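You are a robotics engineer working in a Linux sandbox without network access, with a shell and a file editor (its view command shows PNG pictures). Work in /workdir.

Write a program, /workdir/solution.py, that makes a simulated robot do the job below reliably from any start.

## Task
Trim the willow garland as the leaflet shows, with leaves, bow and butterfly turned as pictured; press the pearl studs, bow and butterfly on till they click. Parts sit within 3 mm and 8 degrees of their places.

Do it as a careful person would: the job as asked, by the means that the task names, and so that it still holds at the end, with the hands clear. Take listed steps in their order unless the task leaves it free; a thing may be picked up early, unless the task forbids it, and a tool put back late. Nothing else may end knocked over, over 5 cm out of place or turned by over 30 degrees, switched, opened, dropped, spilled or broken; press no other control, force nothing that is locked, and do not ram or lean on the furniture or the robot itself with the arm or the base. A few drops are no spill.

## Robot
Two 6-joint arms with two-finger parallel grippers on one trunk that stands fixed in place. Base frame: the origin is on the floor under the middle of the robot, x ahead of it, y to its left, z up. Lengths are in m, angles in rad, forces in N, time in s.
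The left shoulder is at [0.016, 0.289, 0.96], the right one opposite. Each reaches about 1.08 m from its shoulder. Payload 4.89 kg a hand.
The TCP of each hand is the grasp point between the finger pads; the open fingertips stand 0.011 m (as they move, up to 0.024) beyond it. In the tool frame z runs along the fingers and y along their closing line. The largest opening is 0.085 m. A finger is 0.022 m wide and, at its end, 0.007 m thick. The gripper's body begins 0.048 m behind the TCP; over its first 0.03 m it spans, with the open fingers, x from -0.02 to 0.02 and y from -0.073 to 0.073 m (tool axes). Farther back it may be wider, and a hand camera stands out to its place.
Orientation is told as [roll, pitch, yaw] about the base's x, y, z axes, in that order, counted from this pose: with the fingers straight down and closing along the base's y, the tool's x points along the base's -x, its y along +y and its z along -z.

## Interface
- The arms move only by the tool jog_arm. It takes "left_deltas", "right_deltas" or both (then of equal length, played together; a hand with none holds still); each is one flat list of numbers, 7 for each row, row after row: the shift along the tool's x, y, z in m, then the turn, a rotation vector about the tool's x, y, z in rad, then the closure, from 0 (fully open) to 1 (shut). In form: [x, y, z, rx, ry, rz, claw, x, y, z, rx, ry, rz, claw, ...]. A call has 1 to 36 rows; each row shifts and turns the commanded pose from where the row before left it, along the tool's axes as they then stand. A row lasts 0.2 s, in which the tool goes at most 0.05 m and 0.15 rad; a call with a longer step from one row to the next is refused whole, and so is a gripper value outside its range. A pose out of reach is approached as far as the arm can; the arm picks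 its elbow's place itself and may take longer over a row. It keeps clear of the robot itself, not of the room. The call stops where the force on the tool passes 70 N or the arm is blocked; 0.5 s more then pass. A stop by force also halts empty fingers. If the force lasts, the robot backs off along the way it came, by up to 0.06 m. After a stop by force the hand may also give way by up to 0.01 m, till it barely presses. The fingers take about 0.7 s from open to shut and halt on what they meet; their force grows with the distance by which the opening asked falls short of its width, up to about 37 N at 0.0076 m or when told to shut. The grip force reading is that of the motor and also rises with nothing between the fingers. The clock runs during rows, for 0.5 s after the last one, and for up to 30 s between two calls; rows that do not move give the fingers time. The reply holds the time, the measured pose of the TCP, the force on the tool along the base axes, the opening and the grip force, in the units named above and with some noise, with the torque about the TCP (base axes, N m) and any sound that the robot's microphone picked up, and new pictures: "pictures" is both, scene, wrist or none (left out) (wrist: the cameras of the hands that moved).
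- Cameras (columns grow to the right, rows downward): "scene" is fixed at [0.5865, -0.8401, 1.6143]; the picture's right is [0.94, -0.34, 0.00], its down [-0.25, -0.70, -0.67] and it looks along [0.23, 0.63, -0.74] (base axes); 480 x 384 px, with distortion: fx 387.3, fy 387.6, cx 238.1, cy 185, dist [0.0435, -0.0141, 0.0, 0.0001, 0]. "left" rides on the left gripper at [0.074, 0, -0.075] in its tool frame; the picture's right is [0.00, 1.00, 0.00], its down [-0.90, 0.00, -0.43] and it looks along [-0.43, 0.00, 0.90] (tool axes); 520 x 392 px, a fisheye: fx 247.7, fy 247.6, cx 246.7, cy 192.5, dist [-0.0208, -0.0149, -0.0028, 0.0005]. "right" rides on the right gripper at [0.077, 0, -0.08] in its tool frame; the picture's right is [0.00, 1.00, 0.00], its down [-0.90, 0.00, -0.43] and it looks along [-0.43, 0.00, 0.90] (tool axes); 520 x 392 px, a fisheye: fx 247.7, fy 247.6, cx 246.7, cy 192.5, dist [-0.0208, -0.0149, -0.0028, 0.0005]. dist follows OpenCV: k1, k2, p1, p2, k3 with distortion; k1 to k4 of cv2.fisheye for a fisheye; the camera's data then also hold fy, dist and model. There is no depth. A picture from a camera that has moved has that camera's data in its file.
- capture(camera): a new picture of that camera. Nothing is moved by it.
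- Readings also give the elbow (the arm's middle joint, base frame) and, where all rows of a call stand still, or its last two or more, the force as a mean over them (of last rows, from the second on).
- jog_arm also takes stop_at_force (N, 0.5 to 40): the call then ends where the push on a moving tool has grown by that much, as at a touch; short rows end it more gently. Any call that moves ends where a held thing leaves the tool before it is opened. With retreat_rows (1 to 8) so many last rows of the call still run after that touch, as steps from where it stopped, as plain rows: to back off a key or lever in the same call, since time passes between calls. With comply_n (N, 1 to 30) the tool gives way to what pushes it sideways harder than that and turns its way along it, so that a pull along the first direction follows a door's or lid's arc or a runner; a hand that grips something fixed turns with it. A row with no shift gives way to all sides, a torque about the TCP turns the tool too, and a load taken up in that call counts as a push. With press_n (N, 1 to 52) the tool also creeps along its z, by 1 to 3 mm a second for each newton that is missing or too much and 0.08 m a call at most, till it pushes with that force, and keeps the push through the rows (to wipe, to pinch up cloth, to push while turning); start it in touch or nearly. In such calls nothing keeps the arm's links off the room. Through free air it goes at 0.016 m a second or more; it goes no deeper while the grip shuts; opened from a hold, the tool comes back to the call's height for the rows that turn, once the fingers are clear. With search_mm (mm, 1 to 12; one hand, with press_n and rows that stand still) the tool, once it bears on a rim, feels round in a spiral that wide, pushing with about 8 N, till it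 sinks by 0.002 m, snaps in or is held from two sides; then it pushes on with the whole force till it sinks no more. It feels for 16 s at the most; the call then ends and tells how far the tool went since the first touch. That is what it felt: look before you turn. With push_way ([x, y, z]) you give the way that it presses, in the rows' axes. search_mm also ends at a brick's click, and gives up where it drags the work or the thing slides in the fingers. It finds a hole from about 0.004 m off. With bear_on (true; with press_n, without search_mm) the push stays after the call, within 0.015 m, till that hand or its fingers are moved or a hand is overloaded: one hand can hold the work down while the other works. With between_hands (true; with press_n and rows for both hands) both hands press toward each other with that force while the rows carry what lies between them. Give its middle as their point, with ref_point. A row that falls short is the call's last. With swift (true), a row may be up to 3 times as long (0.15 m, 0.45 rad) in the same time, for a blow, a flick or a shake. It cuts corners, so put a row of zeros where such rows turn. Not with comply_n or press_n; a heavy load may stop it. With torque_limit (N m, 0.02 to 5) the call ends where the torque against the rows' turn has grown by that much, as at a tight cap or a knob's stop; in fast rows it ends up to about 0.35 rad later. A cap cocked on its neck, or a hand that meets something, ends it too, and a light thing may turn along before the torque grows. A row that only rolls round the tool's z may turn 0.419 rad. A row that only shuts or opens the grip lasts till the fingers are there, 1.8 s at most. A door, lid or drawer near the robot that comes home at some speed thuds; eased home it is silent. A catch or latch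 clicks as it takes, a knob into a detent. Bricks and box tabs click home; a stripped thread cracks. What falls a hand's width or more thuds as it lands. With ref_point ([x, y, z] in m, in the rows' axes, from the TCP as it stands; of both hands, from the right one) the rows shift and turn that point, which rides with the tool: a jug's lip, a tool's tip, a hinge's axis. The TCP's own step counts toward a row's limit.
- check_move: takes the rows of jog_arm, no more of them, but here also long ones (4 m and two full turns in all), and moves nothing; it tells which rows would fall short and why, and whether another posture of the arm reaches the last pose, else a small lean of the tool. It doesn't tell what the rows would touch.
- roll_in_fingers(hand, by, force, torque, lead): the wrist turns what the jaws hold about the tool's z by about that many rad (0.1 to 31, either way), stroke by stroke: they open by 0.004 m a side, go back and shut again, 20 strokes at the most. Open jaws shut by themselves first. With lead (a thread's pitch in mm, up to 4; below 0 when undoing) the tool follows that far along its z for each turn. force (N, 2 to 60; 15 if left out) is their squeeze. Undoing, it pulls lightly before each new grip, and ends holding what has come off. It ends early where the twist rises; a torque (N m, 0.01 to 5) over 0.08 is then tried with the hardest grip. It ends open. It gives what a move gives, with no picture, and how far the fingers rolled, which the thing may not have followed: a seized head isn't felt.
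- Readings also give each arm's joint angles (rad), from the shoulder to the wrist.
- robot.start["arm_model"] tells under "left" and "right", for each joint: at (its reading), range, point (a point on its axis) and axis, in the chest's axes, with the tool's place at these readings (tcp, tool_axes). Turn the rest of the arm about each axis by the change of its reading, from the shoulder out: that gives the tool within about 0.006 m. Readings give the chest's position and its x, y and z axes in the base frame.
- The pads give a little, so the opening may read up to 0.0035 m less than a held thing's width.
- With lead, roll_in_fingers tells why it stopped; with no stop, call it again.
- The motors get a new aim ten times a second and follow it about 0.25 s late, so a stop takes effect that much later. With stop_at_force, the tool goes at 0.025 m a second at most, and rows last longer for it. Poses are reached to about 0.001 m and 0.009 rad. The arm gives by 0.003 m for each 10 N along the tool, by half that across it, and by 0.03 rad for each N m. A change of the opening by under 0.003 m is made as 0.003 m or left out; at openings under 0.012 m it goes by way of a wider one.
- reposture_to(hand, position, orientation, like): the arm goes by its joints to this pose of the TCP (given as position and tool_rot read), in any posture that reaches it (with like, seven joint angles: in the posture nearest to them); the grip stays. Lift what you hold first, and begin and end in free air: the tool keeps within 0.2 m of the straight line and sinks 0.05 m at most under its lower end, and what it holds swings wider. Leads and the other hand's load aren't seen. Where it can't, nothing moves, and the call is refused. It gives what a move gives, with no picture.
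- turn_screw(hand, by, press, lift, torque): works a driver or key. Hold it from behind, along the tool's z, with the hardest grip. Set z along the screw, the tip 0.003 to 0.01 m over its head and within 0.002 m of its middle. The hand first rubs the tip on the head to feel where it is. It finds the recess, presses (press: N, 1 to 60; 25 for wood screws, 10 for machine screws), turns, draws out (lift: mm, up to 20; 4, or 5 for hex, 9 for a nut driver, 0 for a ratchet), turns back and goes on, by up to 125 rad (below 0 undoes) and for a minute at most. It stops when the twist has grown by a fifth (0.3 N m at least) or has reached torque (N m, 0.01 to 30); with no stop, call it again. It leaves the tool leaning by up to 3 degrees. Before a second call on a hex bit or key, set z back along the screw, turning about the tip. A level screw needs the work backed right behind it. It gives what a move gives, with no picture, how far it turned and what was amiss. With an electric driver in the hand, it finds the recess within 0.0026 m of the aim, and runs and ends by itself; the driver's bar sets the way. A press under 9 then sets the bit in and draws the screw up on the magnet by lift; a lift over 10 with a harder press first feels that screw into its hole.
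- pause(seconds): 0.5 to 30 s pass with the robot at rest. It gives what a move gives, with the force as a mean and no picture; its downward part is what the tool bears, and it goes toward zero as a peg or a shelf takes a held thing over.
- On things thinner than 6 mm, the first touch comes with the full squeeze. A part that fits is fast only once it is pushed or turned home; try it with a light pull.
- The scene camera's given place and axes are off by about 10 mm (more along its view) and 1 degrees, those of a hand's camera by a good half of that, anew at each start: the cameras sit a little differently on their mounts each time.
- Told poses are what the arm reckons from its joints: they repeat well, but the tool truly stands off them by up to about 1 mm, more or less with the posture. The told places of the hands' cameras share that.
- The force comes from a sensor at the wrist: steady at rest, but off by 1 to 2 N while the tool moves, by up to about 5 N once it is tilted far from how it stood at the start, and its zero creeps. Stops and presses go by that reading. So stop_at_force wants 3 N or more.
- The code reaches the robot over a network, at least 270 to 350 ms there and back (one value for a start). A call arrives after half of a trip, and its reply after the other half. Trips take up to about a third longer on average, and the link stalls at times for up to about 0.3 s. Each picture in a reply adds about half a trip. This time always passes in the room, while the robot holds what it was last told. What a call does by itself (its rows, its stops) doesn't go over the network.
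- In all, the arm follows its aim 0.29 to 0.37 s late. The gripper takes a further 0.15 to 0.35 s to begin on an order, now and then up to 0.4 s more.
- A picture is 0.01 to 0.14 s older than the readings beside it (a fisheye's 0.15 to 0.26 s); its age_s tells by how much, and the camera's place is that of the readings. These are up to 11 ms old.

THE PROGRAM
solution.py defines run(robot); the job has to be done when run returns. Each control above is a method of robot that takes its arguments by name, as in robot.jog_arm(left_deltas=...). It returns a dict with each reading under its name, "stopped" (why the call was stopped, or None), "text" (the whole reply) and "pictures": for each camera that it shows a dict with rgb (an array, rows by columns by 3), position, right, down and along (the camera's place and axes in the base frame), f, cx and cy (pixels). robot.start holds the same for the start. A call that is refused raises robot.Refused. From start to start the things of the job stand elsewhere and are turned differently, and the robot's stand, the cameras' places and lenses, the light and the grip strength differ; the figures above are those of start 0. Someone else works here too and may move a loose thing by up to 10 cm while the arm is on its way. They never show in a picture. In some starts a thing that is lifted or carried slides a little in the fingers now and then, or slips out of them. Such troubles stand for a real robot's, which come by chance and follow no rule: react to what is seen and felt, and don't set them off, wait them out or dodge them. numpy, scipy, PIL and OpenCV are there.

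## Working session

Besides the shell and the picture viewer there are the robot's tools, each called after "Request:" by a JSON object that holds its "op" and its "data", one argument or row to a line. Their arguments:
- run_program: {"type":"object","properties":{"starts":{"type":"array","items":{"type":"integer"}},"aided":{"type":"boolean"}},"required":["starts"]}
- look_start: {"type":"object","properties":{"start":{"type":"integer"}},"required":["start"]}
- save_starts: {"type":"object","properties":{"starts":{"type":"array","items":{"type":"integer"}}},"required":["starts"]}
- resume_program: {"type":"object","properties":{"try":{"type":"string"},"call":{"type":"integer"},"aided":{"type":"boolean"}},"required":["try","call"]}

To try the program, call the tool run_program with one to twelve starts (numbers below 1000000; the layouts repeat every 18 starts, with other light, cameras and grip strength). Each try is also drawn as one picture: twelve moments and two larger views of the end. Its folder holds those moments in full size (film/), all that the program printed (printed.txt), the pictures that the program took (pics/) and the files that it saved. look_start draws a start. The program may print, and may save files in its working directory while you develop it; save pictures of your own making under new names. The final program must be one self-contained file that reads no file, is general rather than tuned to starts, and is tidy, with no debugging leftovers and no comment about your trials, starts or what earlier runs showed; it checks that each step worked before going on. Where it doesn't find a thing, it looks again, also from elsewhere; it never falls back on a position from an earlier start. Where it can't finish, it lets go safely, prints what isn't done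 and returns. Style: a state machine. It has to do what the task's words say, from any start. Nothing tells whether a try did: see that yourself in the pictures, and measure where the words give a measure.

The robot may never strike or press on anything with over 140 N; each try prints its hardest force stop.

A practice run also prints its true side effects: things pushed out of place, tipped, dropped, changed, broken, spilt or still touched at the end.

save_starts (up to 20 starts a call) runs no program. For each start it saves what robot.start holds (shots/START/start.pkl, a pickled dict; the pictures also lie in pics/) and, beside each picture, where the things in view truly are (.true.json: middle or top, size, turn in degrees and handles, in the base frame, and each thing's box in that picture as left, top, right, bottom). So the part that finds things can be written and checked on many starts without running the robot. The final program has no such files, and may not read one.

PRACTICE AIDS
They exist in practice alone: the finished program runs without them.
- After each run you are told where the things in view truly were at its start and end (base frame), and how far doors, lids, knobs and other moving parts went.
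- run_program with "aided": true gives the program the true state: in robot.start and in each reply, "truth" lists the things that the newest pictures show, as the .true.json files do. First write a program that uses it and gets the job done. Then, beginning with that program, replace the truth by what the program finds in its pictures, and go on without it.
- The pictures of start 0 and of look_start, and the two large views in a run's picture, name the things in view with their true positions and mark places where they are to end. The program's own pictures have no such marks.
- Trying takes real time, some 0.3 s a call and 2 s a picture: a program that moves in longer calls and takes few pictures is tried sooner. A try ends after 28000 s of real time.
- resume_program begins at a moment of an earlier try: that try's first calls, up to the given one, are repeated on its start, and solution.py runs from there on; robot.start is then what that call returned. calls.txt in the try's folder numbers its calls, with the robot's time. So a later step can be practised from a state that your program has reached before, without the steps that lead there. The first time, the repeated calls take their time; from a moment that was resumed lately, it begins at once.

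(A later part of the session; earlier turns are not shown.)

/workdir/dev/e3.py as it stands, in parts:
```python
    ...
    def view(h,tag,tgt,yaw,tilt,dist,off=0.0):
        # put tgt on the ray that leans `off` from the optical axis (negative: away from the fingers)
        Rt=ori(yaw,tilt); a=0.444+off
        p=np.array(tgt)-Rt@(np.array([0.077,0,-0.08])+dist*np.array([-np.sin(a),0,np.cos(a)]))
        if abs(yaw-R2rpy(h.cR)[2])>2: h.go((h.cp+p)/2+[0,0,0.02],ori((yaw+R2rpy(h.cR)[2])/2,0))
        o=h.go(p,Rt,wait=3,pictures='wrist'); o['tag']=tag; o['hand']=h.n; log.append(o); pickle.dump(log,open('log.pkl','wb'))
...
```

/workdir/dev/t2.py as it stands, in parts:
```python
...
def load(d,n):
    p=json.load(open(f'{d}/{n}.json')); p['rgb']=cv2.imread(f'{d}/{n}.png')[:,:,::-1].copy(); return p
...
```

View /workdir/v/a.png

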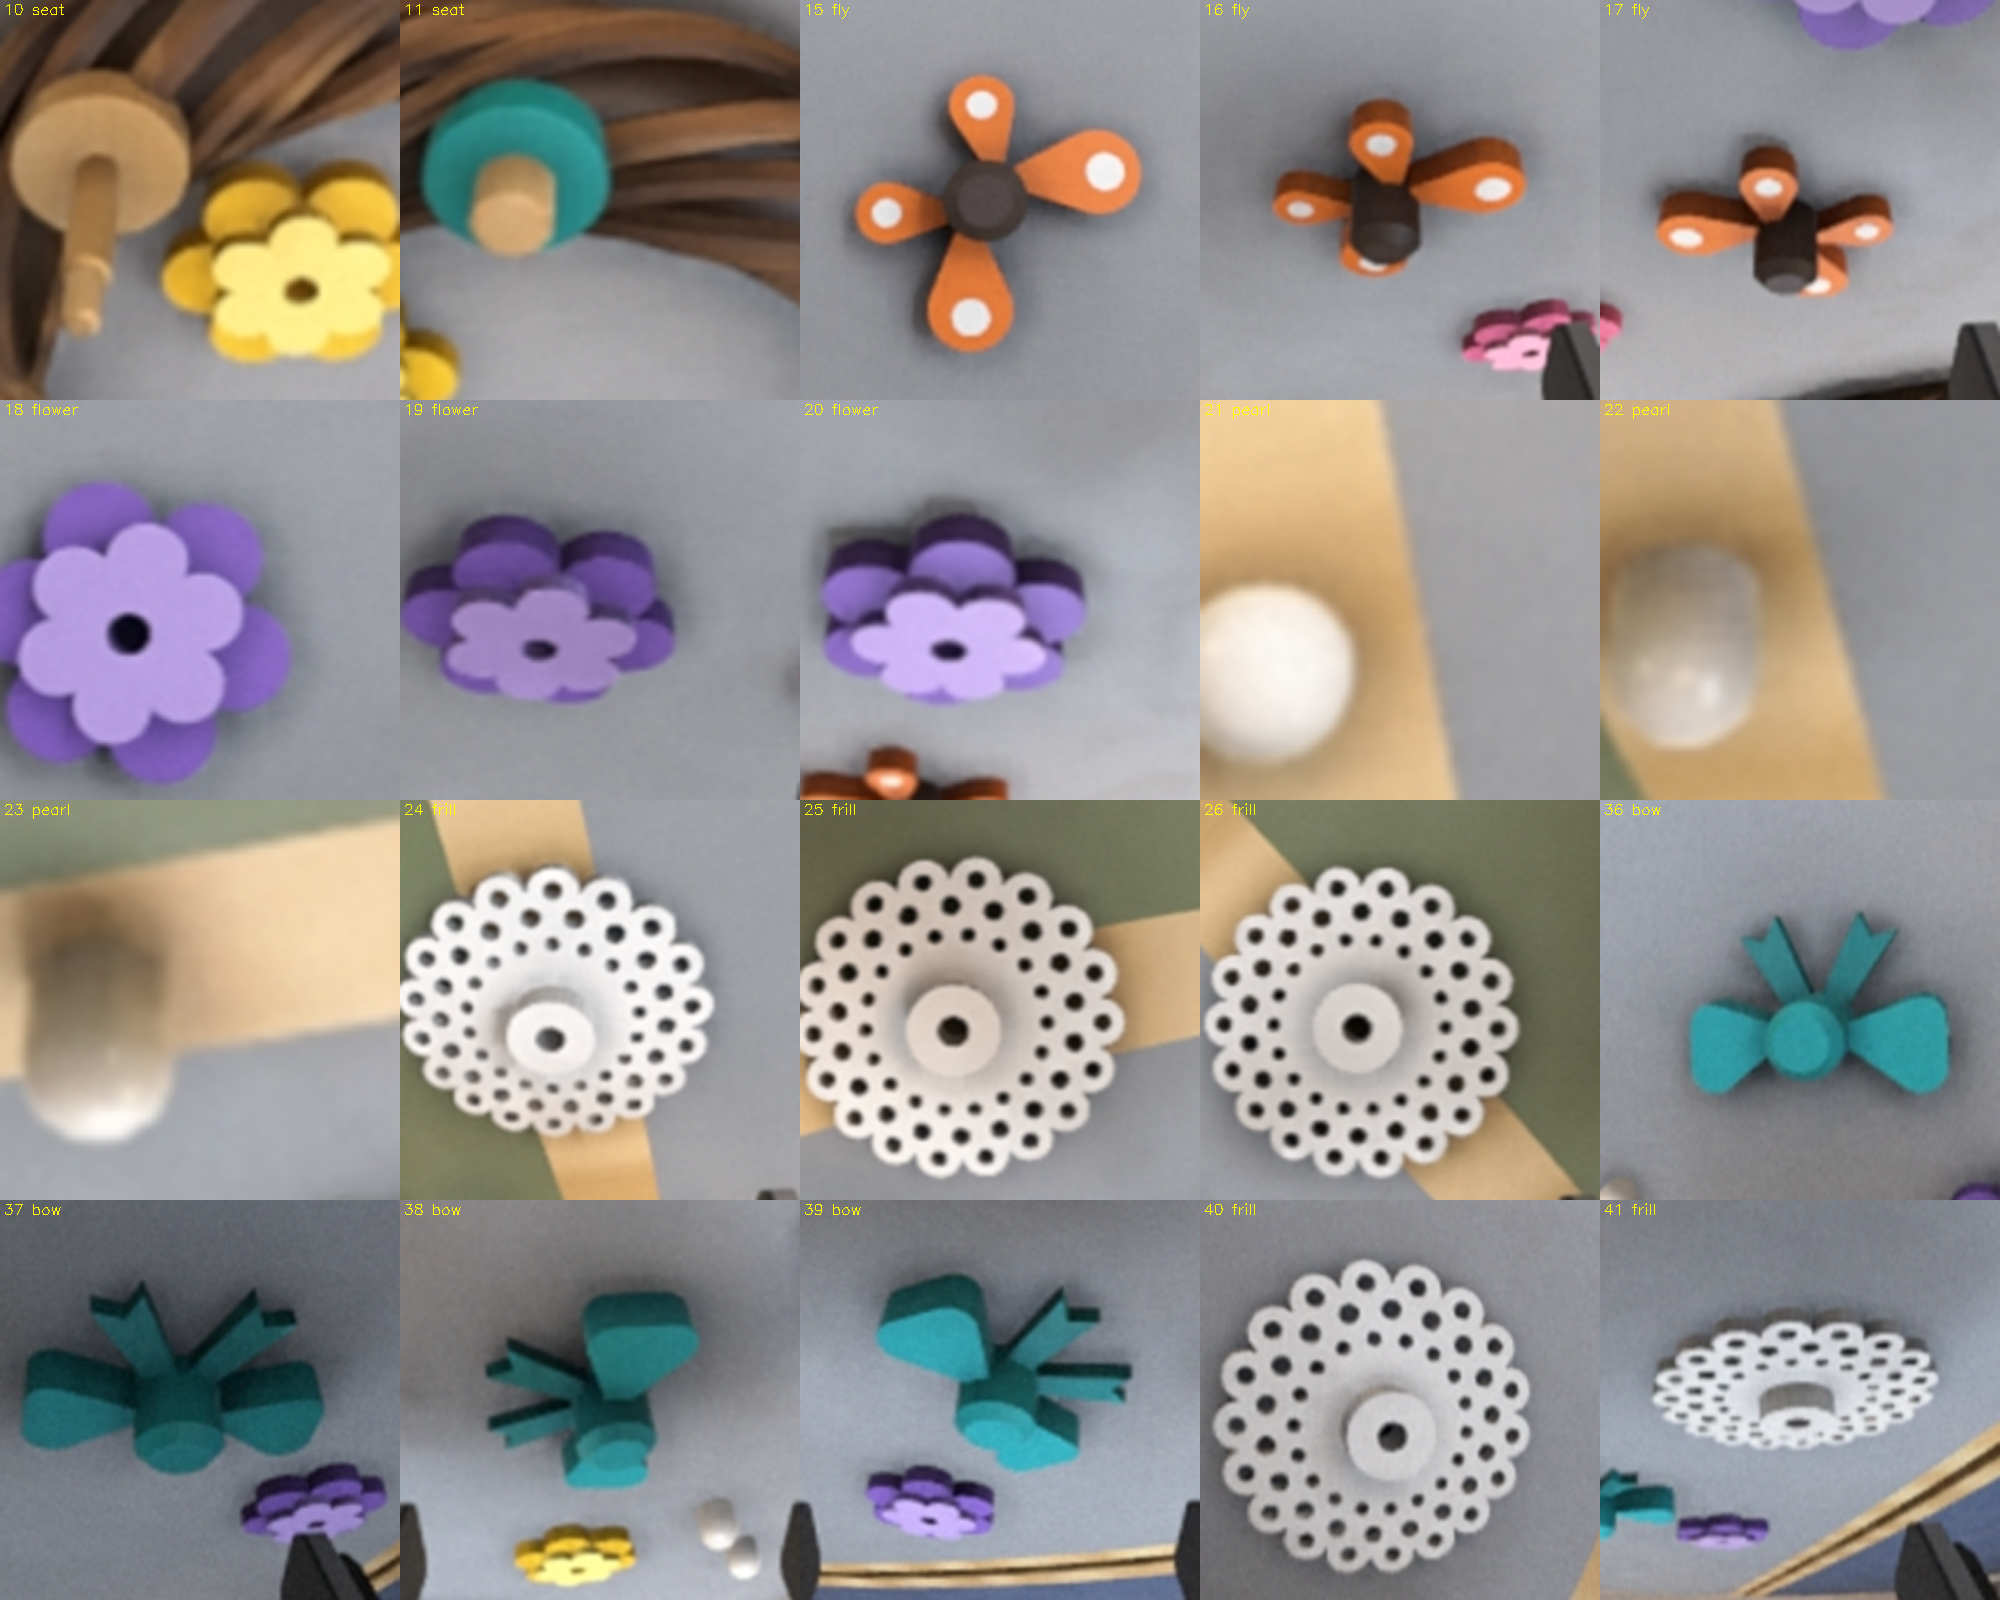

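```bash
cd /workdir; mkdir -p src; cat > src/a_geom.py <<'EOF'
import math
from dataclasses import dataclass

import cv2
import numpy as np
from scipy.optimize import least_squares
from scipy.spatial.transform import Rotation

MM = 0.001
UP = np.array([0.0, 0.0, 1.0])
FINGERS_DOWN = np.diag([-1.0, 1.0, -1.0])


# ---------------------------------------------------------------- geometry

def turn(vector):
    """The rotation matrix of a rotation vector."""
    return cv2.Rodrigues(np.asarray(vector, float))[0]


def turn_vector(matrix):
    return Rotation.from_matrix(matrix).as_rotvec()


def wrap(angle, period=2 * math.pi):
    return (angle + period / 2) % period - period / 2


def heading(angle):
    return np.array([math.cos(angle), math.sin(angle), 0.0])


def length(vector):
    return float(np.linalg.norm(vector))


def unit(vector):
    return vector / np.linalg.norm(vector, axis=-1, keepdims=True)


@dataclass
class Pose:
    """A frame: its origin p and its axes, the columns of R."""
    p: np.ndarray
    R: np.ndarray

    @staticmethod
    def flat(p, yaw=0.0):
        return Pose(np.array(p, float), turn(UP * yaw))

    def __matmul__(self, other):
        return Pose(self.p + self.R @ other.p, self.R @ other.R)

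    def inverse(self):
        return Pose(-self.R.T @ self.p, self.R.T)

    def place(self, points):
        return np.asarray(points, float) @ self.R.T + self.p

    def local(self, points):
        return (np.asarray(points, float) - self.p) @ self.R

    def shifted(self, shift):
        return Pose(self.p + shift, self.R)

    def moved(self, twist):
        """Shifted by twist[:3] and turned about its own origin by twist[3:]."""
        return Pose(self.p + twist[:3], turn(twist[3:]) @ self.R)

    def twist_to(self, other):
        return np.r_[other.p - self.p, turn_vector(other.R @ self.R.T)]

    @property
    def yaw(self):
        return math.atan2(self.R[1, 0] - self.R[0, 1], self.R[0, 0] + self.R[1, 1])

    @property
    def lean(self):
        return math.acos(min(1.0, max(-1.0, self.R[2, 2])))


# ---------------------------------------------------------------- cameras

class Lens:
    """Maps between pixels and rays in a camera's own axes."""

    def __init__(self, picture):
        self.focal = np.array([picture["f"], picture.get("fy", picture["f"])], float)
        self.middle = np.array([picture["cx"], picture["cy"]], float)
        self.fisheye = picture.get("model") == "fisheye"
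        self.dist = np.r_[picture.get("dist", []), np.zeros(5)]
        self.height, self.width = picture["rgb"].shape[:2]
        self.widest = 1.08 if self.fisheye else 0.9
        angles = np.linspace(0.0, 1.3, 2000)
        grid = np.dstack(np.meshgrid(np.arange(self.width), np.arange(self.height)))
        offset = (grid - self.middle) / self.focal
        radius = np.maximum(np.linalg.norm(offset, axis=2), 1e-9)
        angle = np.interp(radius, self.radius(angles), angles)
        self.rays = np.dstack([offset * (np.sin(angle) / radius)[..., None], np.cos(angle)])
        self.rays = self.rays.astype(np.float32)
        self.usable = angle < self.widest

    def radius(self, angle):
        k = self.dist
        if self.fisheye:
            s = angle * angle
            return angle * (1 + s * (k[0] + s * (k[1] + s * (k[2] + s * k[3]))))
        s = np.tan(angle) ** 2
        return np.tan(angle) * (1 + s * (k[0] + s * (k[1] + s * k[4])))

    def project(self, points):
        across = np.maximum(np.hypot(points[..., 0], points[..., 1]), 1e-12)
        angle = np.minimum(np.arctan2(across, points[..., 2]), 1.3)
        return self.middle + self.focal * points[..., :2] * (self.radius(angle) / across)[..., None]

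    def shows(self, points, border=0):
        u, v = np.moveaxis(self.project(points), -1, 0)
        return ((unit(points)[..., 2] > math.cos(self.widest - border / self.focal[0]))
                & (u > border) & (u < self.width - 1 - border)
                & (v > border) & (v < self.height - 1 - border))


class View:
    """A picture with its camera's place; mount corrects the place that the robot tells."""

    def __init__(self, picture, lens, mount=None):
        self.rgb = np.asarray(picture["rgb"], np.float32)[..., :3]
        self.lens = lens
        axes = np.array([picture["right"], picture["down"], picture["along"]], float).T
        self.told = Pose(np.array(picture["position"], float), Rotation.from_matrix(axes).as_matrix())
        self.camera = self.told @ mount if mount else self.told
        self.hidden = ~lens.usable

    def project(self, points):
        return self.lens.project(self.camera.local(points))

    def shows(self, points, border=0):
        return self.lens.shows(self.camera.local(points), border)
EOF
cat > src/b_fit.py <<'EOF'


# ---------------------------------------------------------------- shape models

class Outline:
    """A flat figure, as a table of signed distances in mm; figures are functions of x and y."""
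    HALF, STEP = 60.0, 0.25

    def __init__(self, *figures):
        axis = np.arange(-self.HALF, self.HALF + self.STEP, self.STEP, dtype=np.float32)
        x, y = np.meshgrid(axis, axis)
        self.table = np.min([figure(x, y) for figure in figures], axis=0).astype(np.float32)
        self.radius = float(np.hypot(x, y)[self.table < self.STEP].max())

    def __call__(self, x, y):
        return cv2.remap(self.table, (x + self.HALF) / self.STEP, (y + self.HALF) / self.STEP,
                         cv2.INTER_LINEAR, borderMode=cv2.BORDER_REPLICATE)


def disc(radius, out=0.0, degrees=0.0):
    cx, cy, _ = out * heading(math.radians(degrees))
    return lambda x, y: np.hypot(x - cx, y - cy) - radius


def rosette(count, radius, out, degrees=0.0):
    return [disc(radius, out, degrees + 360 * k / count) for k in range(count)]


def polygon(corners, rounding=0.0, degrees=0.0):
    corners = np.array(corners, float) @ turn(UP * math.radians(degrees))[:2, :2].T

    def distance(x, y):
        nearest, inside = np.full(x.shape, np.inf), np.zeros(x.shape, bool)
        for (ax, ay), (bx, by) in zip(corners, np.roll(corners, 1, axis=0)):
            ex, ey, px, py = bx - ax, by - ay, x - ax, y - ay
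            along = np.clip((px * ex + py * ey) / (ex * ex + ey * ey), 0, 1)
            nearest = np.minimum(nearest, np.hypot(px - along * ex, py - along * ey))
            inside ^= ((ay > y) != (by > y)) & ((px * ey - py * ex) * ey < 0)
        return np.where(inside, -nearest, nearest) - rounding
    return distance


def mirrored(half):
    """The corners of a figure that is symmetric about the x axis, from those on one side."""
    return list(half) + [(x, -y) for x, y in reversed(half) if y]


@dataclass
class Layer:
    """An upright prism from low to high (mm); a number for its outline is a circle's radius."""
    outline: object
    low: float
    high: float
    top: str
    side: str = None

    @property
    def radius(self):
        return self.outline.radius if isinstance(self.outline, Outline) else self.outline

    def distances(self, eye, slope_x, slope_y):
        """How far each ray passes outside the whole prism, and outside its top face."""
        def at(z):
            return eye[0] + slope_x * (z - eye[2]), eye[1] + slope_y * (z - eye[2])

        if isinstance(self.outline, Outline):
            count = 1 + math.ceil((self.high - self.low) / 1.3)
            cuts = [self.outline(*at(z)) for z in np.linspace(self.high, self.low, count).tolist()]
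            return np.min(cuts, axis=0), cuts[0]
        closest = eye[2] - (eye[0] * slope_x + eye[1] * slope_y) / (slope_x ** 2 + slope_y ** 2 + 1e-9)
        return (np.hypot(*at(np.clip(closest, self.low, self.high))) - self.outline,
                np.hypot(*at(self.high)) - self.outline)


class Model:
    """A thing as a stack of layers, lowest first; each named face has a colour of its own."""

    def __init__(self, *layers):
        self.layers = layers
        names = [name for layer in layers for name in (layer.side, layer.top) if name]
        self.faces = ["ground"] + list(dict.fromkeys(names))
        self.height = max(layer.high for layer in layers) * MM
        self.radius = max(layer.radius for layer in layers) * MM
        self.hull = MM * np.array([layer.radius * heading(k * math.pi / 8) + z * UP
                                   for layer in layers for z in (layer.low, layer.high) for k in range(16)])

    def cover(self, camera, rays, focal):
        """For each face, the share of each pixel that it covers; camera is in the thing's frame."""
        rays = rays @ camera.R.T.astype(np.float32)
        steep = np.copysign(np.maximum(np.abs(rays[..., 2]), 0.02), rays[..., 2])
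        slope_x, slope_y = rays[..., 0] / steep, rays[..., 1] / steep
        eye = (camera.p / MM).tolist()
        pixel = 1.25 * length(eye) / focal
        shares = np.zeros((len(self.faces),) + rays.shape[:2], np.float32)
        shares[0] = 1.0
        for layer in self.layers:
            whole, top = (np.clip(0.5 - d / pixel, 0, 1) for d in layer.distances(eye, slope_x, slope_y))
            shares *= 1 - whole
            shares[self.faces.index(layer.top)] += top
            shares[self.faces.index(layer.side or layer.top)] += whole - top
        return shares


# ---------------------------------------------------------------- fitting a model to pictures

def blurred(image, sigma):
    return cv2.GaussianBlur(image, (0, 0), sigma, borderType=cv2.BORDER_REPLICATE)


class Patch:
    """The pixels round a thing in one view, compared with a drawing of its model."""

    def __init__(self, view, model, pose, blur):
        self.view, self.model = view, model
        corners = view.project(pose.place(model.hull))
        size = np.array([view.lens.width, view.lens.height])
        margin = 7 + 3 * blur
        u0, v0 = np.clip(corners.min(axis=0) - margin, 0, size - 8).astype(int)
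        u1, v1 = np.clip(corners.max(axis=0) + margin, [u0 + 8, v0 + 8], size).astype(int)
        self.window = (slice(v0, v1), slice(u0, u1))
        self.rays = view.lens.rays[self.window]
        self.seen = (~view.hidden[self.window]).astype(np.float32)
        self.rgb = blurred(view.rgb[self.window], blur) if blur else view.rgb[self.window]
        self.softness = math.hypot(0.65, blur)
        self.reach = 3.0 + 2.0 * blur
        self.trust = self.seen

    def draw(self, pose):
        shares = self.model.cover(pose.inverse() @ self.view.camera, self.rays, float(self.view.lens.focal[0]))
        return np.array([blurred(share, self.softness) for share in shares])

    def paint(self, shares):
        """Each face's colour at each pixel, taken from where the face shows nearby."""
        colours = []
        for share in shares:
            weight = share ** 6 * self.trust
            sums = np.dstack([self.rgb * weight[..., None], weight])
            sums = (blurred(sums, self.reach) + 0.01 * cv2.blur(sums, (31, 31))
                    + 0.002 * sums.mean(axis=(0, 1)))
            colours.append(sums[..., :3] / (sums[..., 3:] + 1e-12))
        colours = np.array(colours)
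        for _ in range(2):
            miss = self.rgb - np.einsum("kvu,kvuc->vuc", shares, colours)
            for share, colour in zip(shares, colours):
                weight = share * self.trust
                sums = blurred(np.dstack([miss * weight[..., None], weight]), 1.5 * self.reach)
                colour += sums[..., :3] / (sums[..., 3:] + 0.01)
        return colours

    def equations(self, pose, twists):
        """The normal equations for a step along the twists."""
        shares = self.draw(pose)
        colours = self.paint(shares)
        self.shares, self.drawn = shares, np.einsum("kvu,kvuc->vuc", shares, colours)
        miss = self.rgb - self.drawn
        slopes = np.array([np.einsum("kvu,kvuc->vuc", self.draw(pose.moved(twist)) - shares, colours)
                           for twist in twists]).reshape(len(twists), -1)
        edges = (shares.max(axis=0) < 0.95) * self.seen
        size = np.square(miss).sum(axis=2)
        self.noise = max(float(np.median(size[edges > 0])) if edges.any() else 0.0, 12.0)
        self.trust = self.seen / (1 + size / (8 * self.noise))
        weighted = slopes * np.repeat(self.trust.ravel(), 3) / self.noise
        return weighted @ slopes.T, weighted @ miss.ravel()


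SHIFT, TURN = 0.1 * MM, 0.004
AXES = np.diag([SHIFT] * 3 + [TURN] * 3)


def fit(views, model, pose, twists, slack=None, blurs=(2.0, 0.0)):
    """Moves pose along the twists till the model matches the views.

    slack tells for each twist, in multiples of it, how far the start pose may be off.
    Returns the pose and the last patches.
    """
    twists = np.array(twists)
    stiffness = np.diag(1 / np.square(np.full(len(twists), 100.0) if slack is None else np.array(slack, float)))
    gone = np.zeros(len(twists))
    for blur in blurs:
        patches = [Patch(view, model, pose.moved(gone @ twists), blur) for view in views]
        for _ in range(10):
            terms = [patch.equations(pose.moved(gone @ twists), twists) for patch in patches]
            normal = 0.05 * sum(term[0] for term in terms) + stiffness
            step = np.linalg.solve(normal, 0.05 * sum(term[1] for term in terms) - stiffness @ gone)
            step *= min(1.3, (8 + 8 * blur) / max(np.abs(step).max(), 1e-9))
            gone += step
            if np.abs(step).max() < 0.15 + 0.4 * blur:
                break
    return pose.moved(gone @ twists), patches


def across_sight(view, point):
    """Two twists that shift a point across the camera's line of sight."""
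    sight = unit(point - view.camera.p)
    first = unit(np.cross(sight, view.camera.R[:, 1]))
    return [np.r_[SHIFT * way, 0, 0, 0] for way in (first, np.cross(sight, first))]
EOF
cat > dev/lib.py <<'EOF'
import sys,pickle,json,time,glob,os
for _f in sorted(glob.glob('/workdir/src/*.py')): exec(compile(open(_f).read(),_f,'exec'))
np.set_printoptions(precision=3,suppress=True,linewidth=170)
_L={}
def lens_of(p):
    k=(p['f'],p['cx'],p['cy'])
    if k not in _L: _L[k]=Lens(p)
    return _L[k]
def loadpic(path):
    p=json.load(open(path[:-4]+'.json')); p['rgb']=cv2.imread(path)[:,:,::-1].copy(); return p
def mkview(p,mount=None):
    if isinstance(p,str): p=loadpic(p)
    return View(p,lens_of(p),mount)
def tile(ims,cols,size=None):
    if size: ims=[cv2.resize(i,None,fx=size/max(i.shape[:2]),fy=size/max(i.shape[:2]),interpolation=cv2.INTER_CUBIC) for i in ims]
    H=max(i.shape[0] for i in ims); W=max(i.shape[1] for i in ims)
    ims=[np.pad(i,((0,H-i.shape[0]),(0,W-i.shape[1]),(0,0))) for i in ims]
    while len(ims)%cols: ims.append(np.zeros_like(ims[0]))
    return np.vstack([np.hstack(ims[i:i+cols]) for i in range(0,len(ims),cols)])
def u8(im): return np.clip(im,0,255).astype(np.uint8)
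def save(name,im): cv2.imwrite('/workdir/v/'+name+'.png',u8(im)[:,:,::-1])
def triple(p): return [u8(p.rgb),u8(p.drawn),u8(128+2*(p.rgb-p.drawn)*p.seen[...,None])]
EOF
cat > dev/t5.py <<'EOF'
exec(open('/workdir/dev/lib.py').read())
log=pickle.load(open('runs/004_start0/log.pkl','rb'))
PEG=Model(Layer(12,-4,0,'disc','rim'),Layer(2.75,0,21,'step','shaft'),Layer(2.2,21,28,'tip','neck'))
STUB=Model(Layer(10,-4,0,'disc','rim'),Layer(4,0,7,'tip','shaft'))
mod=lambda k: STUB if k%4==0 else PEG
def seat(ring,k,r=0.1): return ring@Pose.flat(r*heading(k*math.pi/4))
for hand in ('right','left'):
    views=[mkview(o['pictures'][hand]) for o in log if o['tag']=='ring' and o['hand']==hand]
    x=np.zeros(13)
    ring0=Pose.flat([0.794,-0.095,0.775],math.radians(13))
    def unpack(x): return Pose(x[:3],turn(x[3:6])),ring0.moved(x[6:12]),0.1+x[12]
    for it,blurs in enumerate([(4,2),(3,1.5),(1.5,0),(0,)]):
        mount,ring,r=unpack(x); obs=[]; ims=[]; t0=time.time()
        for i,v in enumerate(views):
            v.camera=v.told@mount
            for k in range(8):
                s=seat(ring,k,r)
                if not v.shows(s.p,15) or v.project(s.p)[1]>235: continue
                f,pt=fit([v],mod(k),s,across_sight(v,s.p),blurs=blurs)
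                obs.append((i,k,v.project(f.p)))
                if i in(0,2): ims+=triple(pt[0])
        def res(x):
            mount,ring,r=unpack(x)
            return np.concatenate([views[i].lens.project((views[i].told@mount).local(seat(ring,k,r).p))-uv for i,k,uv in obs])
        s=least_squares(res,x,loss='cauchy',f_scale=[2,1,.5,.5][it],x_scale=0.001); x=s.x; e=res(x)
        print(hand,len(obs),'med',np.median(np.abs(e)),'rms',e.std(),'x mm/mrad',x*1000,time.time()-t0)
    e=e.reshape(-1,2)
    for i in range(len(views)):
        ee=np.array([q for q,o in zip(e,obs) if o[0]==i]); print(i,len(ee),ee.mean(0),ee.std(0))
    pickle.dump((x[:6]),open(f'dev/mount0_{hand}.pkl','wb'))
    if hand=='right': save('a',tile(ims,9,200))
EOF
python3 dev/t5.py
```

```text
right 61 med 2.257958311983309 rms 6.530950023826279 x mm/mrad [  55.339   -5.038  -15.78   -34.208 -192.122  -14.606   -0.87     0.887    2.535  -12.418  -36.688  -57.998    4.062] 5.777629852294922
right 61 med 1.9021623942706682 rms 4.556084621879124 x mm/mrad [  50.298   -8.74   -18.181  -40.407 -168.781  -35.289   -0.989    1.459    1.031   -0.56   -35.447  -22.339    5.691] 4.0003273487091064
right 61 med 1.6737419618554412 rms 3.287809911751057 x mm/mrad [  58.183   -6.06   -20.661  -37.228 -200.138  -18.507   -0.671    1.206    3.051   -9.511  -21.24   -51.671    6.846] 3.2498984336853027
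right 59 med 0.8754311280841733 rms 1.6574860249189036 x mm/mrad [  59.155   -6.895  -18.366  -38.011 -203.55   -15.696   -0.762    1.147    1.698  -14.22   -24.757  -55.578    6.514] 1.6158952713012695
0 8 [ 1.887 -0.303] [2.37  1.108]
1 6 [-0.886 -0.352] [1.365 0.699]
2 6 [0.886 0.696] [1.422 2.546]
3 6 [-0.376  0.78 ] [0.734 0.831]
4 5 [ 0.911 -0.848] [1.837 0.965]
5 5 [-1.244  0.186] [1.657 0.901]
6 6 [1.077 0.237] [2.166 0.78 ]
7 6 [ 0.902 -0.034] [0.776 0.271]
8 6 [-1.203 -0.345] [1.857 0.96 ]
9 5 [0.444 0.177] [1.526 0.594]
left 52 med 0.3254576545603385 rms 0.4752349327856746 x mm/mrad [ -3.668  -2.445 -15.114  -7.665   4.757   3.378  -0.606  -0.137  -2.497   7.721   7.531  -2.803   3.483] 3.2461793422698975
left 55 med 0.22725419992940488 rms 0.3901591904424212 x mm/mrad [ -4.004  -1.634 -15.486  -4.598   6.32    2.908  -0.604  -0.117  -2.626   5.993   7.412  -1.462   3.383] 1.782193660736084
left 55 med 0.17417513956358732 rms 0.4564810961264481 x mm/mrad [ -3.591  -2.013 -17.223  -7.424   4.551   3.337  -0.569  -0.117  -1.683   1.43    0.766  -2.25    4.156] 1.5402531623840332
left 55 med 0.1692042218655132 rms 0.38548408606694573 x mm/mrad [ -3.428  -2.076 -17.808  -7.951   3.968   2.886  -0.54   -0.127  -1.557   1.308  -0.145  -1.759   4.399] 0.7782599925994873
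0 7 [-0.06   0.189] [0.393 0.249]
1 7 [ 0.194 -0.039] [0.542 0.182]
2 6 [0.067 0.04 ] [0.562 0.134]
3 7 [-0.056 -0.25 ] [0.232 0.212]
4 5 [-0.074  0.081] [0.588 0.204]
5 6 [-0.193  0.281] [0.274 0.621]
6 6 [-0.017 -0.023] [0.231 0.226]
7 6 [-0.051  0.15 ] [0.268 0.335]
8 5 [-0.196 -0.224] [0.281 0.353]
```

View /workdir/v/a.png

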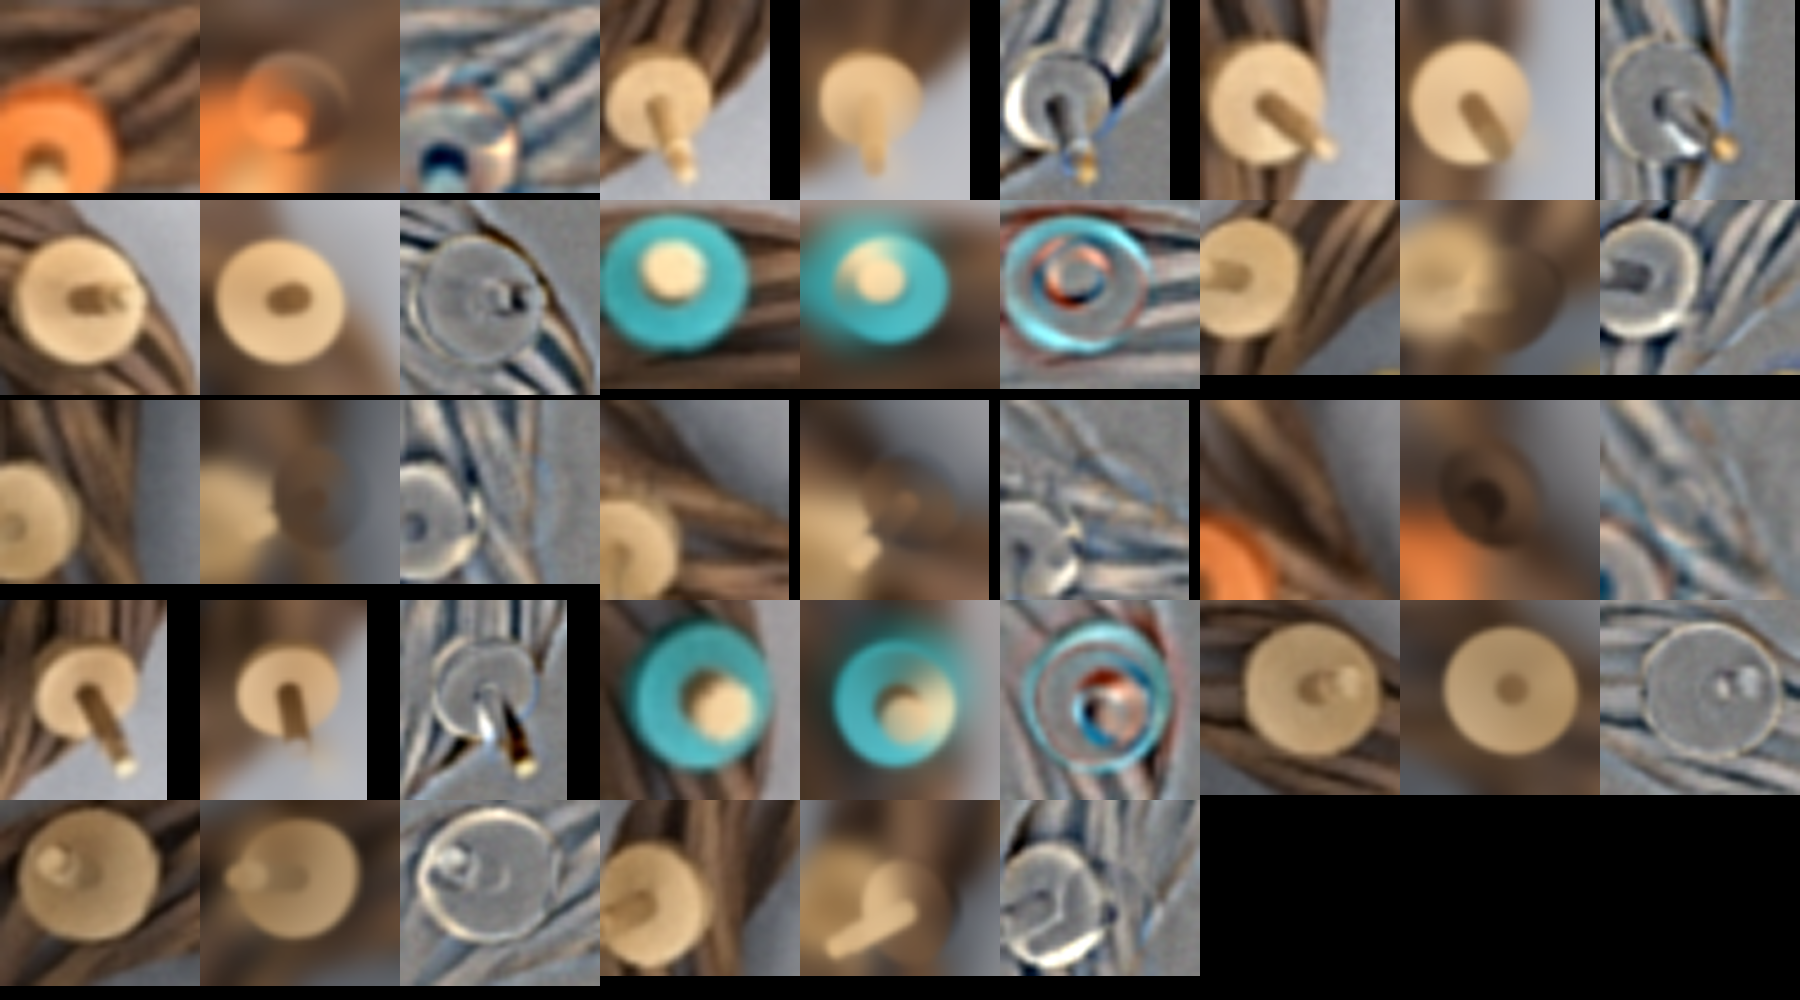

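```bash
cd /workdir; python3 - <<'EOF'
import re
s=open('src/b_fit.py').read()
s=s.replace('''    def __init__(self, *layers):
        self.layers = layers
        names = [name for layer in layers for name in (layer.side, layer.top) if name]
        self.faces = ["ground"] + list(dict.fromkeys(names))
''','''    def __init__(self, *layers, **colours):
        self.layers = layers
        self.faces = list(colours)
        self.colours = np.array(list(colours.values()), np.float32)
''')
s=s.replace('each named face has a colour of its own."""','colours gives each face\'s, the ground\'s first."""')
s+='''

def seek(view, model, pose, reach):
    """Slides a drawing of the thing up to reach pixels about; returns the best likeness and pose."""
    patch = Patch(view, model, pose, 0.0)
    drawing = np.einsum("kvu,kc->vuc", patch.draw(pose), model.colours)
    rows, columns = patch.window
    padded = cv2.copyMakeBorder(view.rgb, *[reach] * 4, cv2.BORDER_REPLICATE)
    field = padded[rows.start:rows.stop + 2 * reach, columns.start:columns.stop + 2 * reach]
    _, likeness, _, best = cv2.minMaxLoc(cv2.matchTemplate(field, drawing, cv2.TM_CCOEFF_NORMED))
    ray = view.ray(view.project(pose.p) + best - reach)
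    return likeness, Pose(view.camera.p + ray * (pose.p[2] - view.camera.p[2]) / ray[2], pose.R)
'''
open('src/b_fit.py','w').write(s)
s=open('src/a_geom.py').read()
s=s.replace('''        angles = np.linspace(0.0, 1.3, 2000)
        grid = np.dstack(np.meshgrid(np.arange(self.width), np.arange(self.height)))
        offset = (grid - self.middle) / self.focal
        radius = np.maximum(np.linalg.norm(offset, axis=2), 1e-9)
        angle = np.interp(radius, self.radius(angles), angles)
        self.rays = np.dstack([offset * (np.sin(angle) / radius)[..., None], np.cos(angle)])
        self.rays = self.rays.astype(np.float32)
        self.usable = angle < self.widest
''','''        grid = np.dstack(np.meshgrid(np.arange(self.width), np.arange(self.height)))
        self.rays = self.ray(grid).astype(np.float32)
        self.usable = self.rays[..., 2] > math.cos(self.widest)
''')
s=s.replace('''    def project(self, points):
        across''','''    def ray(self, pixels):
        offset = (pixels - self.middle) / self.focal
        radius = np.maximum(np.linalg.norm(offset, axis=-1, keepdims=True), 1e-9)
        angles = np.linspace(0.0, 1.3, 1000)
        angle = np.interp(radius, self.radius(angles), angles)
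        return np.concatenate([offset * np.sin(angle) / radius, np.cos(angle)], axis=-1)

    def project(self, points):
        across''')
s=s.replace('''    def shows(self, points, border=0):
        return self.lens.shows''','''    def ray(self, pixels):
        return self.lens.ray(pixels) @ self.camera.R.T

    def shows(self, points, border=0):
        return self.lens.shows''')
open('src/a_geom.py','w').write(s)
EOF
cat > dev/t5.py <<'EOF'
exec(open('/workdir/dev/lib.py').read())
log=pickle.load(open('runs/004_start0/log.pkl','rb'))
W=dict(ground=(100,78,62),rim=(150,115,70),disc=(205,170,118),shaft=(160,122,72),tip=(215,180,128))
PEG=Model(Layer(12,-4,0,'disc','rim'),Layer(2.75,0,21,'tip','shaft'),Layer(2.2,21,28,'tip','shaft'),**W)
st=(Layer(11,-4,0,'disc','rim'),Layer(4.5,0,7,'tip','shaft'))
OR=Model(*st,**{**W,'disc':(235,125,55),'rim':(180,85,35)}); TE=Model(*st,**{**W,'disc':(45,160,160),'rim':(25,105,105)})
mod=lambda k: {0:OR,4:TE}.get(k,PEG)
def seat(ring,k,r=0.1): return ring@Pose.flat(r*heading(k*math.pi/4))
for hand in ('right','left'):
    views=[mkview(o['pictures'][hand]) for o in log if o['tag']=='ring' and o['hand']==hand]
    x=np.zeros(14)
    ring0=Pose.flat([0.794,-0.095,0.775],math.radians(13))
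    def unpack(x): return Pose(x[:3],turn(x[3:6])),ring0.moved(x[6:12]),0.1+x[12]
    for it,blurs in enumerate([(1.5,0),(1.5,0),(0,)]):
        mount,ring,r=unpack(x); obs=[]; ims=[]; t0=time.time(); sc=[]
        for i,v in enumerate(views):
            v.camera=v.told@mount
            for k in range(8):
                s=seat(ring,k,r)
                if not v.shows(s.p,15) or v.project(s.p)[1]>235: continue
                if it==0: l,s=seek(v,mod(k),s,25); sc.append(l)
                f,pt=fit([v],mod(k),s,across_sight(v,s.p),blurs=blurs)
                obs.append((i,k,v.project(f.p)))
                if i in(0,2): ims+=triple(pt[0])
        def res(x):
            mount,ring,r=unpack(x)
            return np.concatenate([(views[i].lens.project((views[i].told@mount).local(seat(ring,k,r).p))-views[i].lens.middle)*(1+x[13])+views[i].lens.middle-uv for i,k,uv in obs])
        for ff in ((0,1) if it==2 else (0,)):
            s=least_squares(lambda y:np.r_[res(y),y[13]*(1e5 if not ff else 0)],x,loss='cauchy',f_scale=[2,.5,.5][it],x_scale=0.001); e=res(s.x)
            if not ff: x=s.x
            print(hand,len(obs),'med %.3f rms %.3f'%(np.median(np.abs(e)),e.std()),'x mm/mrad',s.x*1000,'%.1f'%(time.time()-t0))
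        if sc: print(np.sort(sc))
    e=res(x).reshape(-1,2)
    for i in range(len(views)):
        ee=np.array([q for q,o in zip(e,obs) if o[0]==i]); print(i,len(ee),ee.mean(0),ee.std(0))
    for k in range(8):
        ee=np.array([q for q,o in zip(e,obs) if o[1]==k]); print('seat',k,len(ee),ee.std(0))
    pickle.dump((x[:6]),open(f'dev/mount0_{hand}.pkl','wb'))
    if hand=='right': save('a',tile(ims,12,130))
EOF
python3 dev/t5.py
```

```text
right 61 med 0.149 rms 6.069 x mm/mrad [ 8.94  -6.636 -1.736 -4.75  11.03   6.357 -0.827 -0.505 -1.335  1.173  3.11  -1.441  4.549 -0.   ] 2.1
[0.248 0.289 0.32  0.339 0.359 0.373 0.395 0.44  0.452 0.467 0.487 0.508 0.508 0.512 0.517 0.523 0.523 0.523 0.526 0.528 0.531 0.536 0.537 0.543 0.558 0.602 0.604 0.605
 0.625 0.626 0.627 0.631 0.638 0.649 0.649 0.652 0.661 0.663 0.668 0.675 0.675 0.691 0.699 0.704 0.716 0.721 0.735 0.736 0.744 0.753 0.769 0.781 0.787 0.805 0.806 0.809
 0.811 0.819 0.851 0.862 0.89 ]
right 57 med 0.125 rms 0.222 x mm/mrad [ 8.91  -6.377 -2.129 -4.434 11.294  6.057 -0.843 -0.526 -0.939  1.429  1.877 -1.103  4.544  0.   ] 1.6
right 57 med 0.126 rms 0.213 x mm/mrad [ 8.922 -6.411 -2.222 -4.629 11.267  5.957 -0.833 -0.517 -0.898  1.345  1.812 -0.97   4.586  0.   ] 0.8
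right 57 med 0.119 rms 0.213 x mm/mrad [ 8.943 -6.364 -2.859 -4.3   11.13   5.88  -0.833 -0.512 -0.97   1.203  1.83  -0.912  4.592  2.913] 0.9
0 8 [ 0.004 -0.071] [0.134 0.189]
1 5 [-0.191  0.174] [0.138 0.204]
2 6 [ 0.022 -0.077] [0.141 0.231]
3 6 [0.014 0.117] [0.275 0.044]
4 4 [ 0.046 -0.143] [0.123 0.28 ]
5 5 [-0.09 -0.06] [0.164 0.121]
6 6 [ 0.075 -0.087] [0.165 0.16 ]
7 6 [-0.009  0.031] [0.203 0.151]
8 6 [ 0.26  -0.124] [0.239 0.264]
9 5 [-0.057  0.058] [0.195 0.086]
seat 0 6 [0.26  0.296]
seat 1 5 [0.067 0.09 ]
seat 2 8 [0.119 0.136]
seat 3 8 [0.149 0.09 ]
seat 4 9 [0.355 0.217]
seat 5 9 [0.138 0.143]
seat 6 7 [0.15  0.126]
seat 7 5 [0.061 0.072]
left 52 med 0.282 rms 3.821 x mm/mrad [ -3.311  -0.803 -18.568  -3.826   3.393   4.658  -0.503  -0.231  -1.266   3.613   5.391  -3.849   4.782   0.   ] 2.1
[0.322 0.327 0.329 0.35  0.369 0.418 0.424 0.432 0.434 0.457 0.468 0.479 0.485 0.491 0.493 0.496 0.512 0.539 0.54  0.553 0.557 0.563 0.578 0.582 0.584 0.602 0.605 0.605
 0.614 0.622 0.624 0.634 0.64  0.642 0.655 0.661 0.662 0.69  0.699 0.7   0.702 0.704 0.705 0.706 0.728 0.732 0.733 0.737 0.743 0.787 0.804 0.839]
left 55 med 0.156 rms 0.261 x mm/mrad [ -3.442  -2.065 -17.236  -7.499   3.738   4.802  -0.545  -0.184  -1.739   1.84    1.704  -3.653   4.208  -0.   ] 1.4
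left 55 med 0.142 rms 0.237 x mm/mrad [ -3.39   -1.973 -17.442  -7.229   3.564   4.528  -0.533  -0.188  -1.671   1.66    1.695  -3.518   4.305  -0.   ] 0.8
left 55 med 0.146 rms 0.236 x mm/mrad [ -3.377  -1.996 -16.985  -7.462   3.526   4.485  -0.538  -0.191  -1.594   1.632   1.559  -3.472   4.331  -2.325] 0.8
0 7 [0.049 0.135] [0.123 0.129]
1 7 [ 0.033 -0.049] [0.197 0.195]
2 6 [0.27 0.01] [0.142 0.118]
3 7 [-0.065 -0.276] [0.242 0.177]
4 5 [0.163 0.097] [0.256 0.169]
5 6 [-0.372  0.043] [0.203 0.131]
6 6 [ 0.048 -0.073] [0.147 0.165]
7 6 [-0.127  0.105] [0.109 0.13 ]
8 5 [-0.009 -0.198] [0.119 0.369]
seat 0 6 [0.154 0.341]
seat 1 7 [0.193 0.18 ]
seat 2 7 [0.223 0.146]
seat 3 9 [0.28  0.144]
seat 4 8 [0.34 0.3 ]
seat 5 6 [0.264 0.168]
seat 6 7 [0.113 0.151]
seat 7 5 [0.225 0.152]
```

View /workdir/v/a.png

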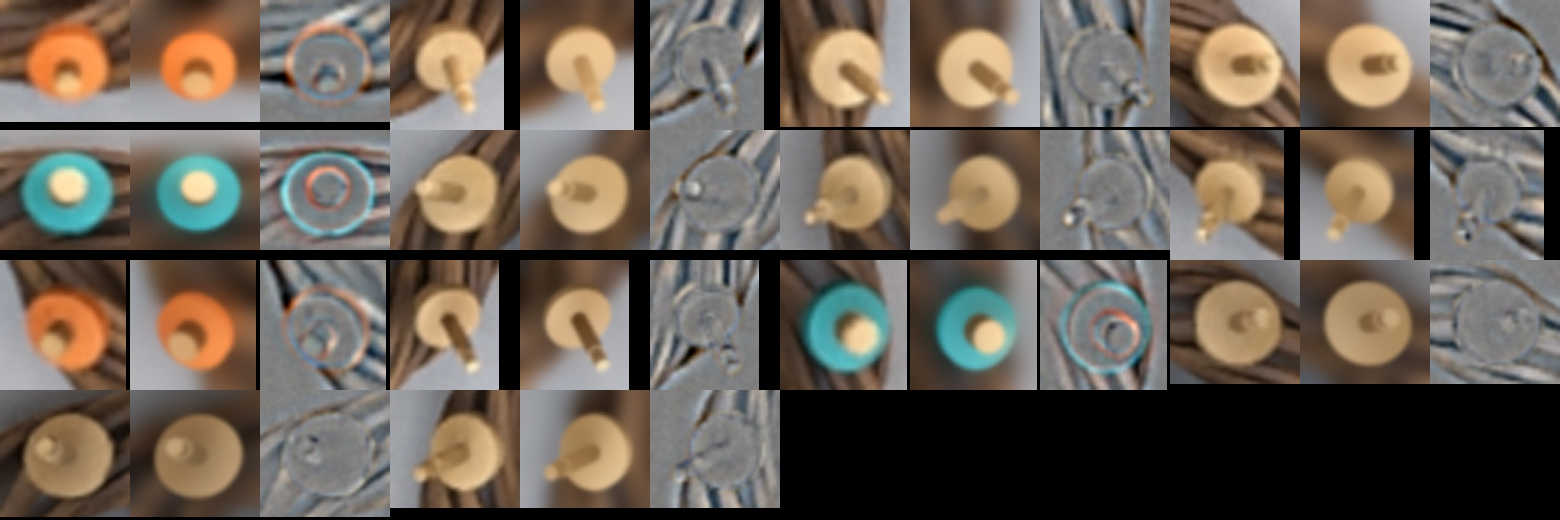

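```bash
cd /workdir; cat >> dev/lib.py <<'EOF'
def mount0(hand):
    x=pickle.load(open(f'/workdir/dev/mount0_{hand}.pkl','rb')); return Pose(x[:3],turn(x[3:6]))
def rect(v,pose,half=0.05,res=0.000125,grid=True):
    a=np.arange(-half,half,res); X,Y=np.meshgrid(a,-a)
    uv=v.project(pose.place(np.dstack([X,Y,0*X]))).astype(np.float32)
    im=u8(cv2.remap(v.rgb,uv[...,0],uv[...,1],cv2.INTER_CUBIC))
    if grid:
        for g in np.arange(-4,5)*0.01:
            k=int(round((g+half)/res))
            if 0<=k<len(a): im[k,::4]=255*(g==0); im[::4,k]=255*(g==0)
    return im
EOF
cat > dev/t6.py <<'EOF'
exec(open('/workdir/dev/lib.py').read())
log=pickle.load(open('runs/004_start0/log.pkl','rb'))
V=lambda i: mkview(log[i]['pictures'][log[i]['hand']],mount0(log[i]['hand']))
v=mkview('runs/002_start0/pics/033_right.png',mount0('right'))
r=math.radians
ims=[rect(v,Pose.flat([0.712,-0.310,0.742],r(-56))),rect(V(15),Pose.flat([0.872,-0.354,0.748],r(35))),rect(V(36),Pose.flat([0.783,0.225,0.75],r(0))),
 rect(V(18),Pose.flat([0.847,-0.43,0.746],r(-43))),rect(V(25),Pose.flat([0.955,-0.534,0.742],r(158))),rect(V(21),Pose.flat([0.785,-0.564,0.751],r(0)))]
save('a',tile(ims,3,600))
EOF
python3 dev/t6.py
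```

```text
(no output)
```

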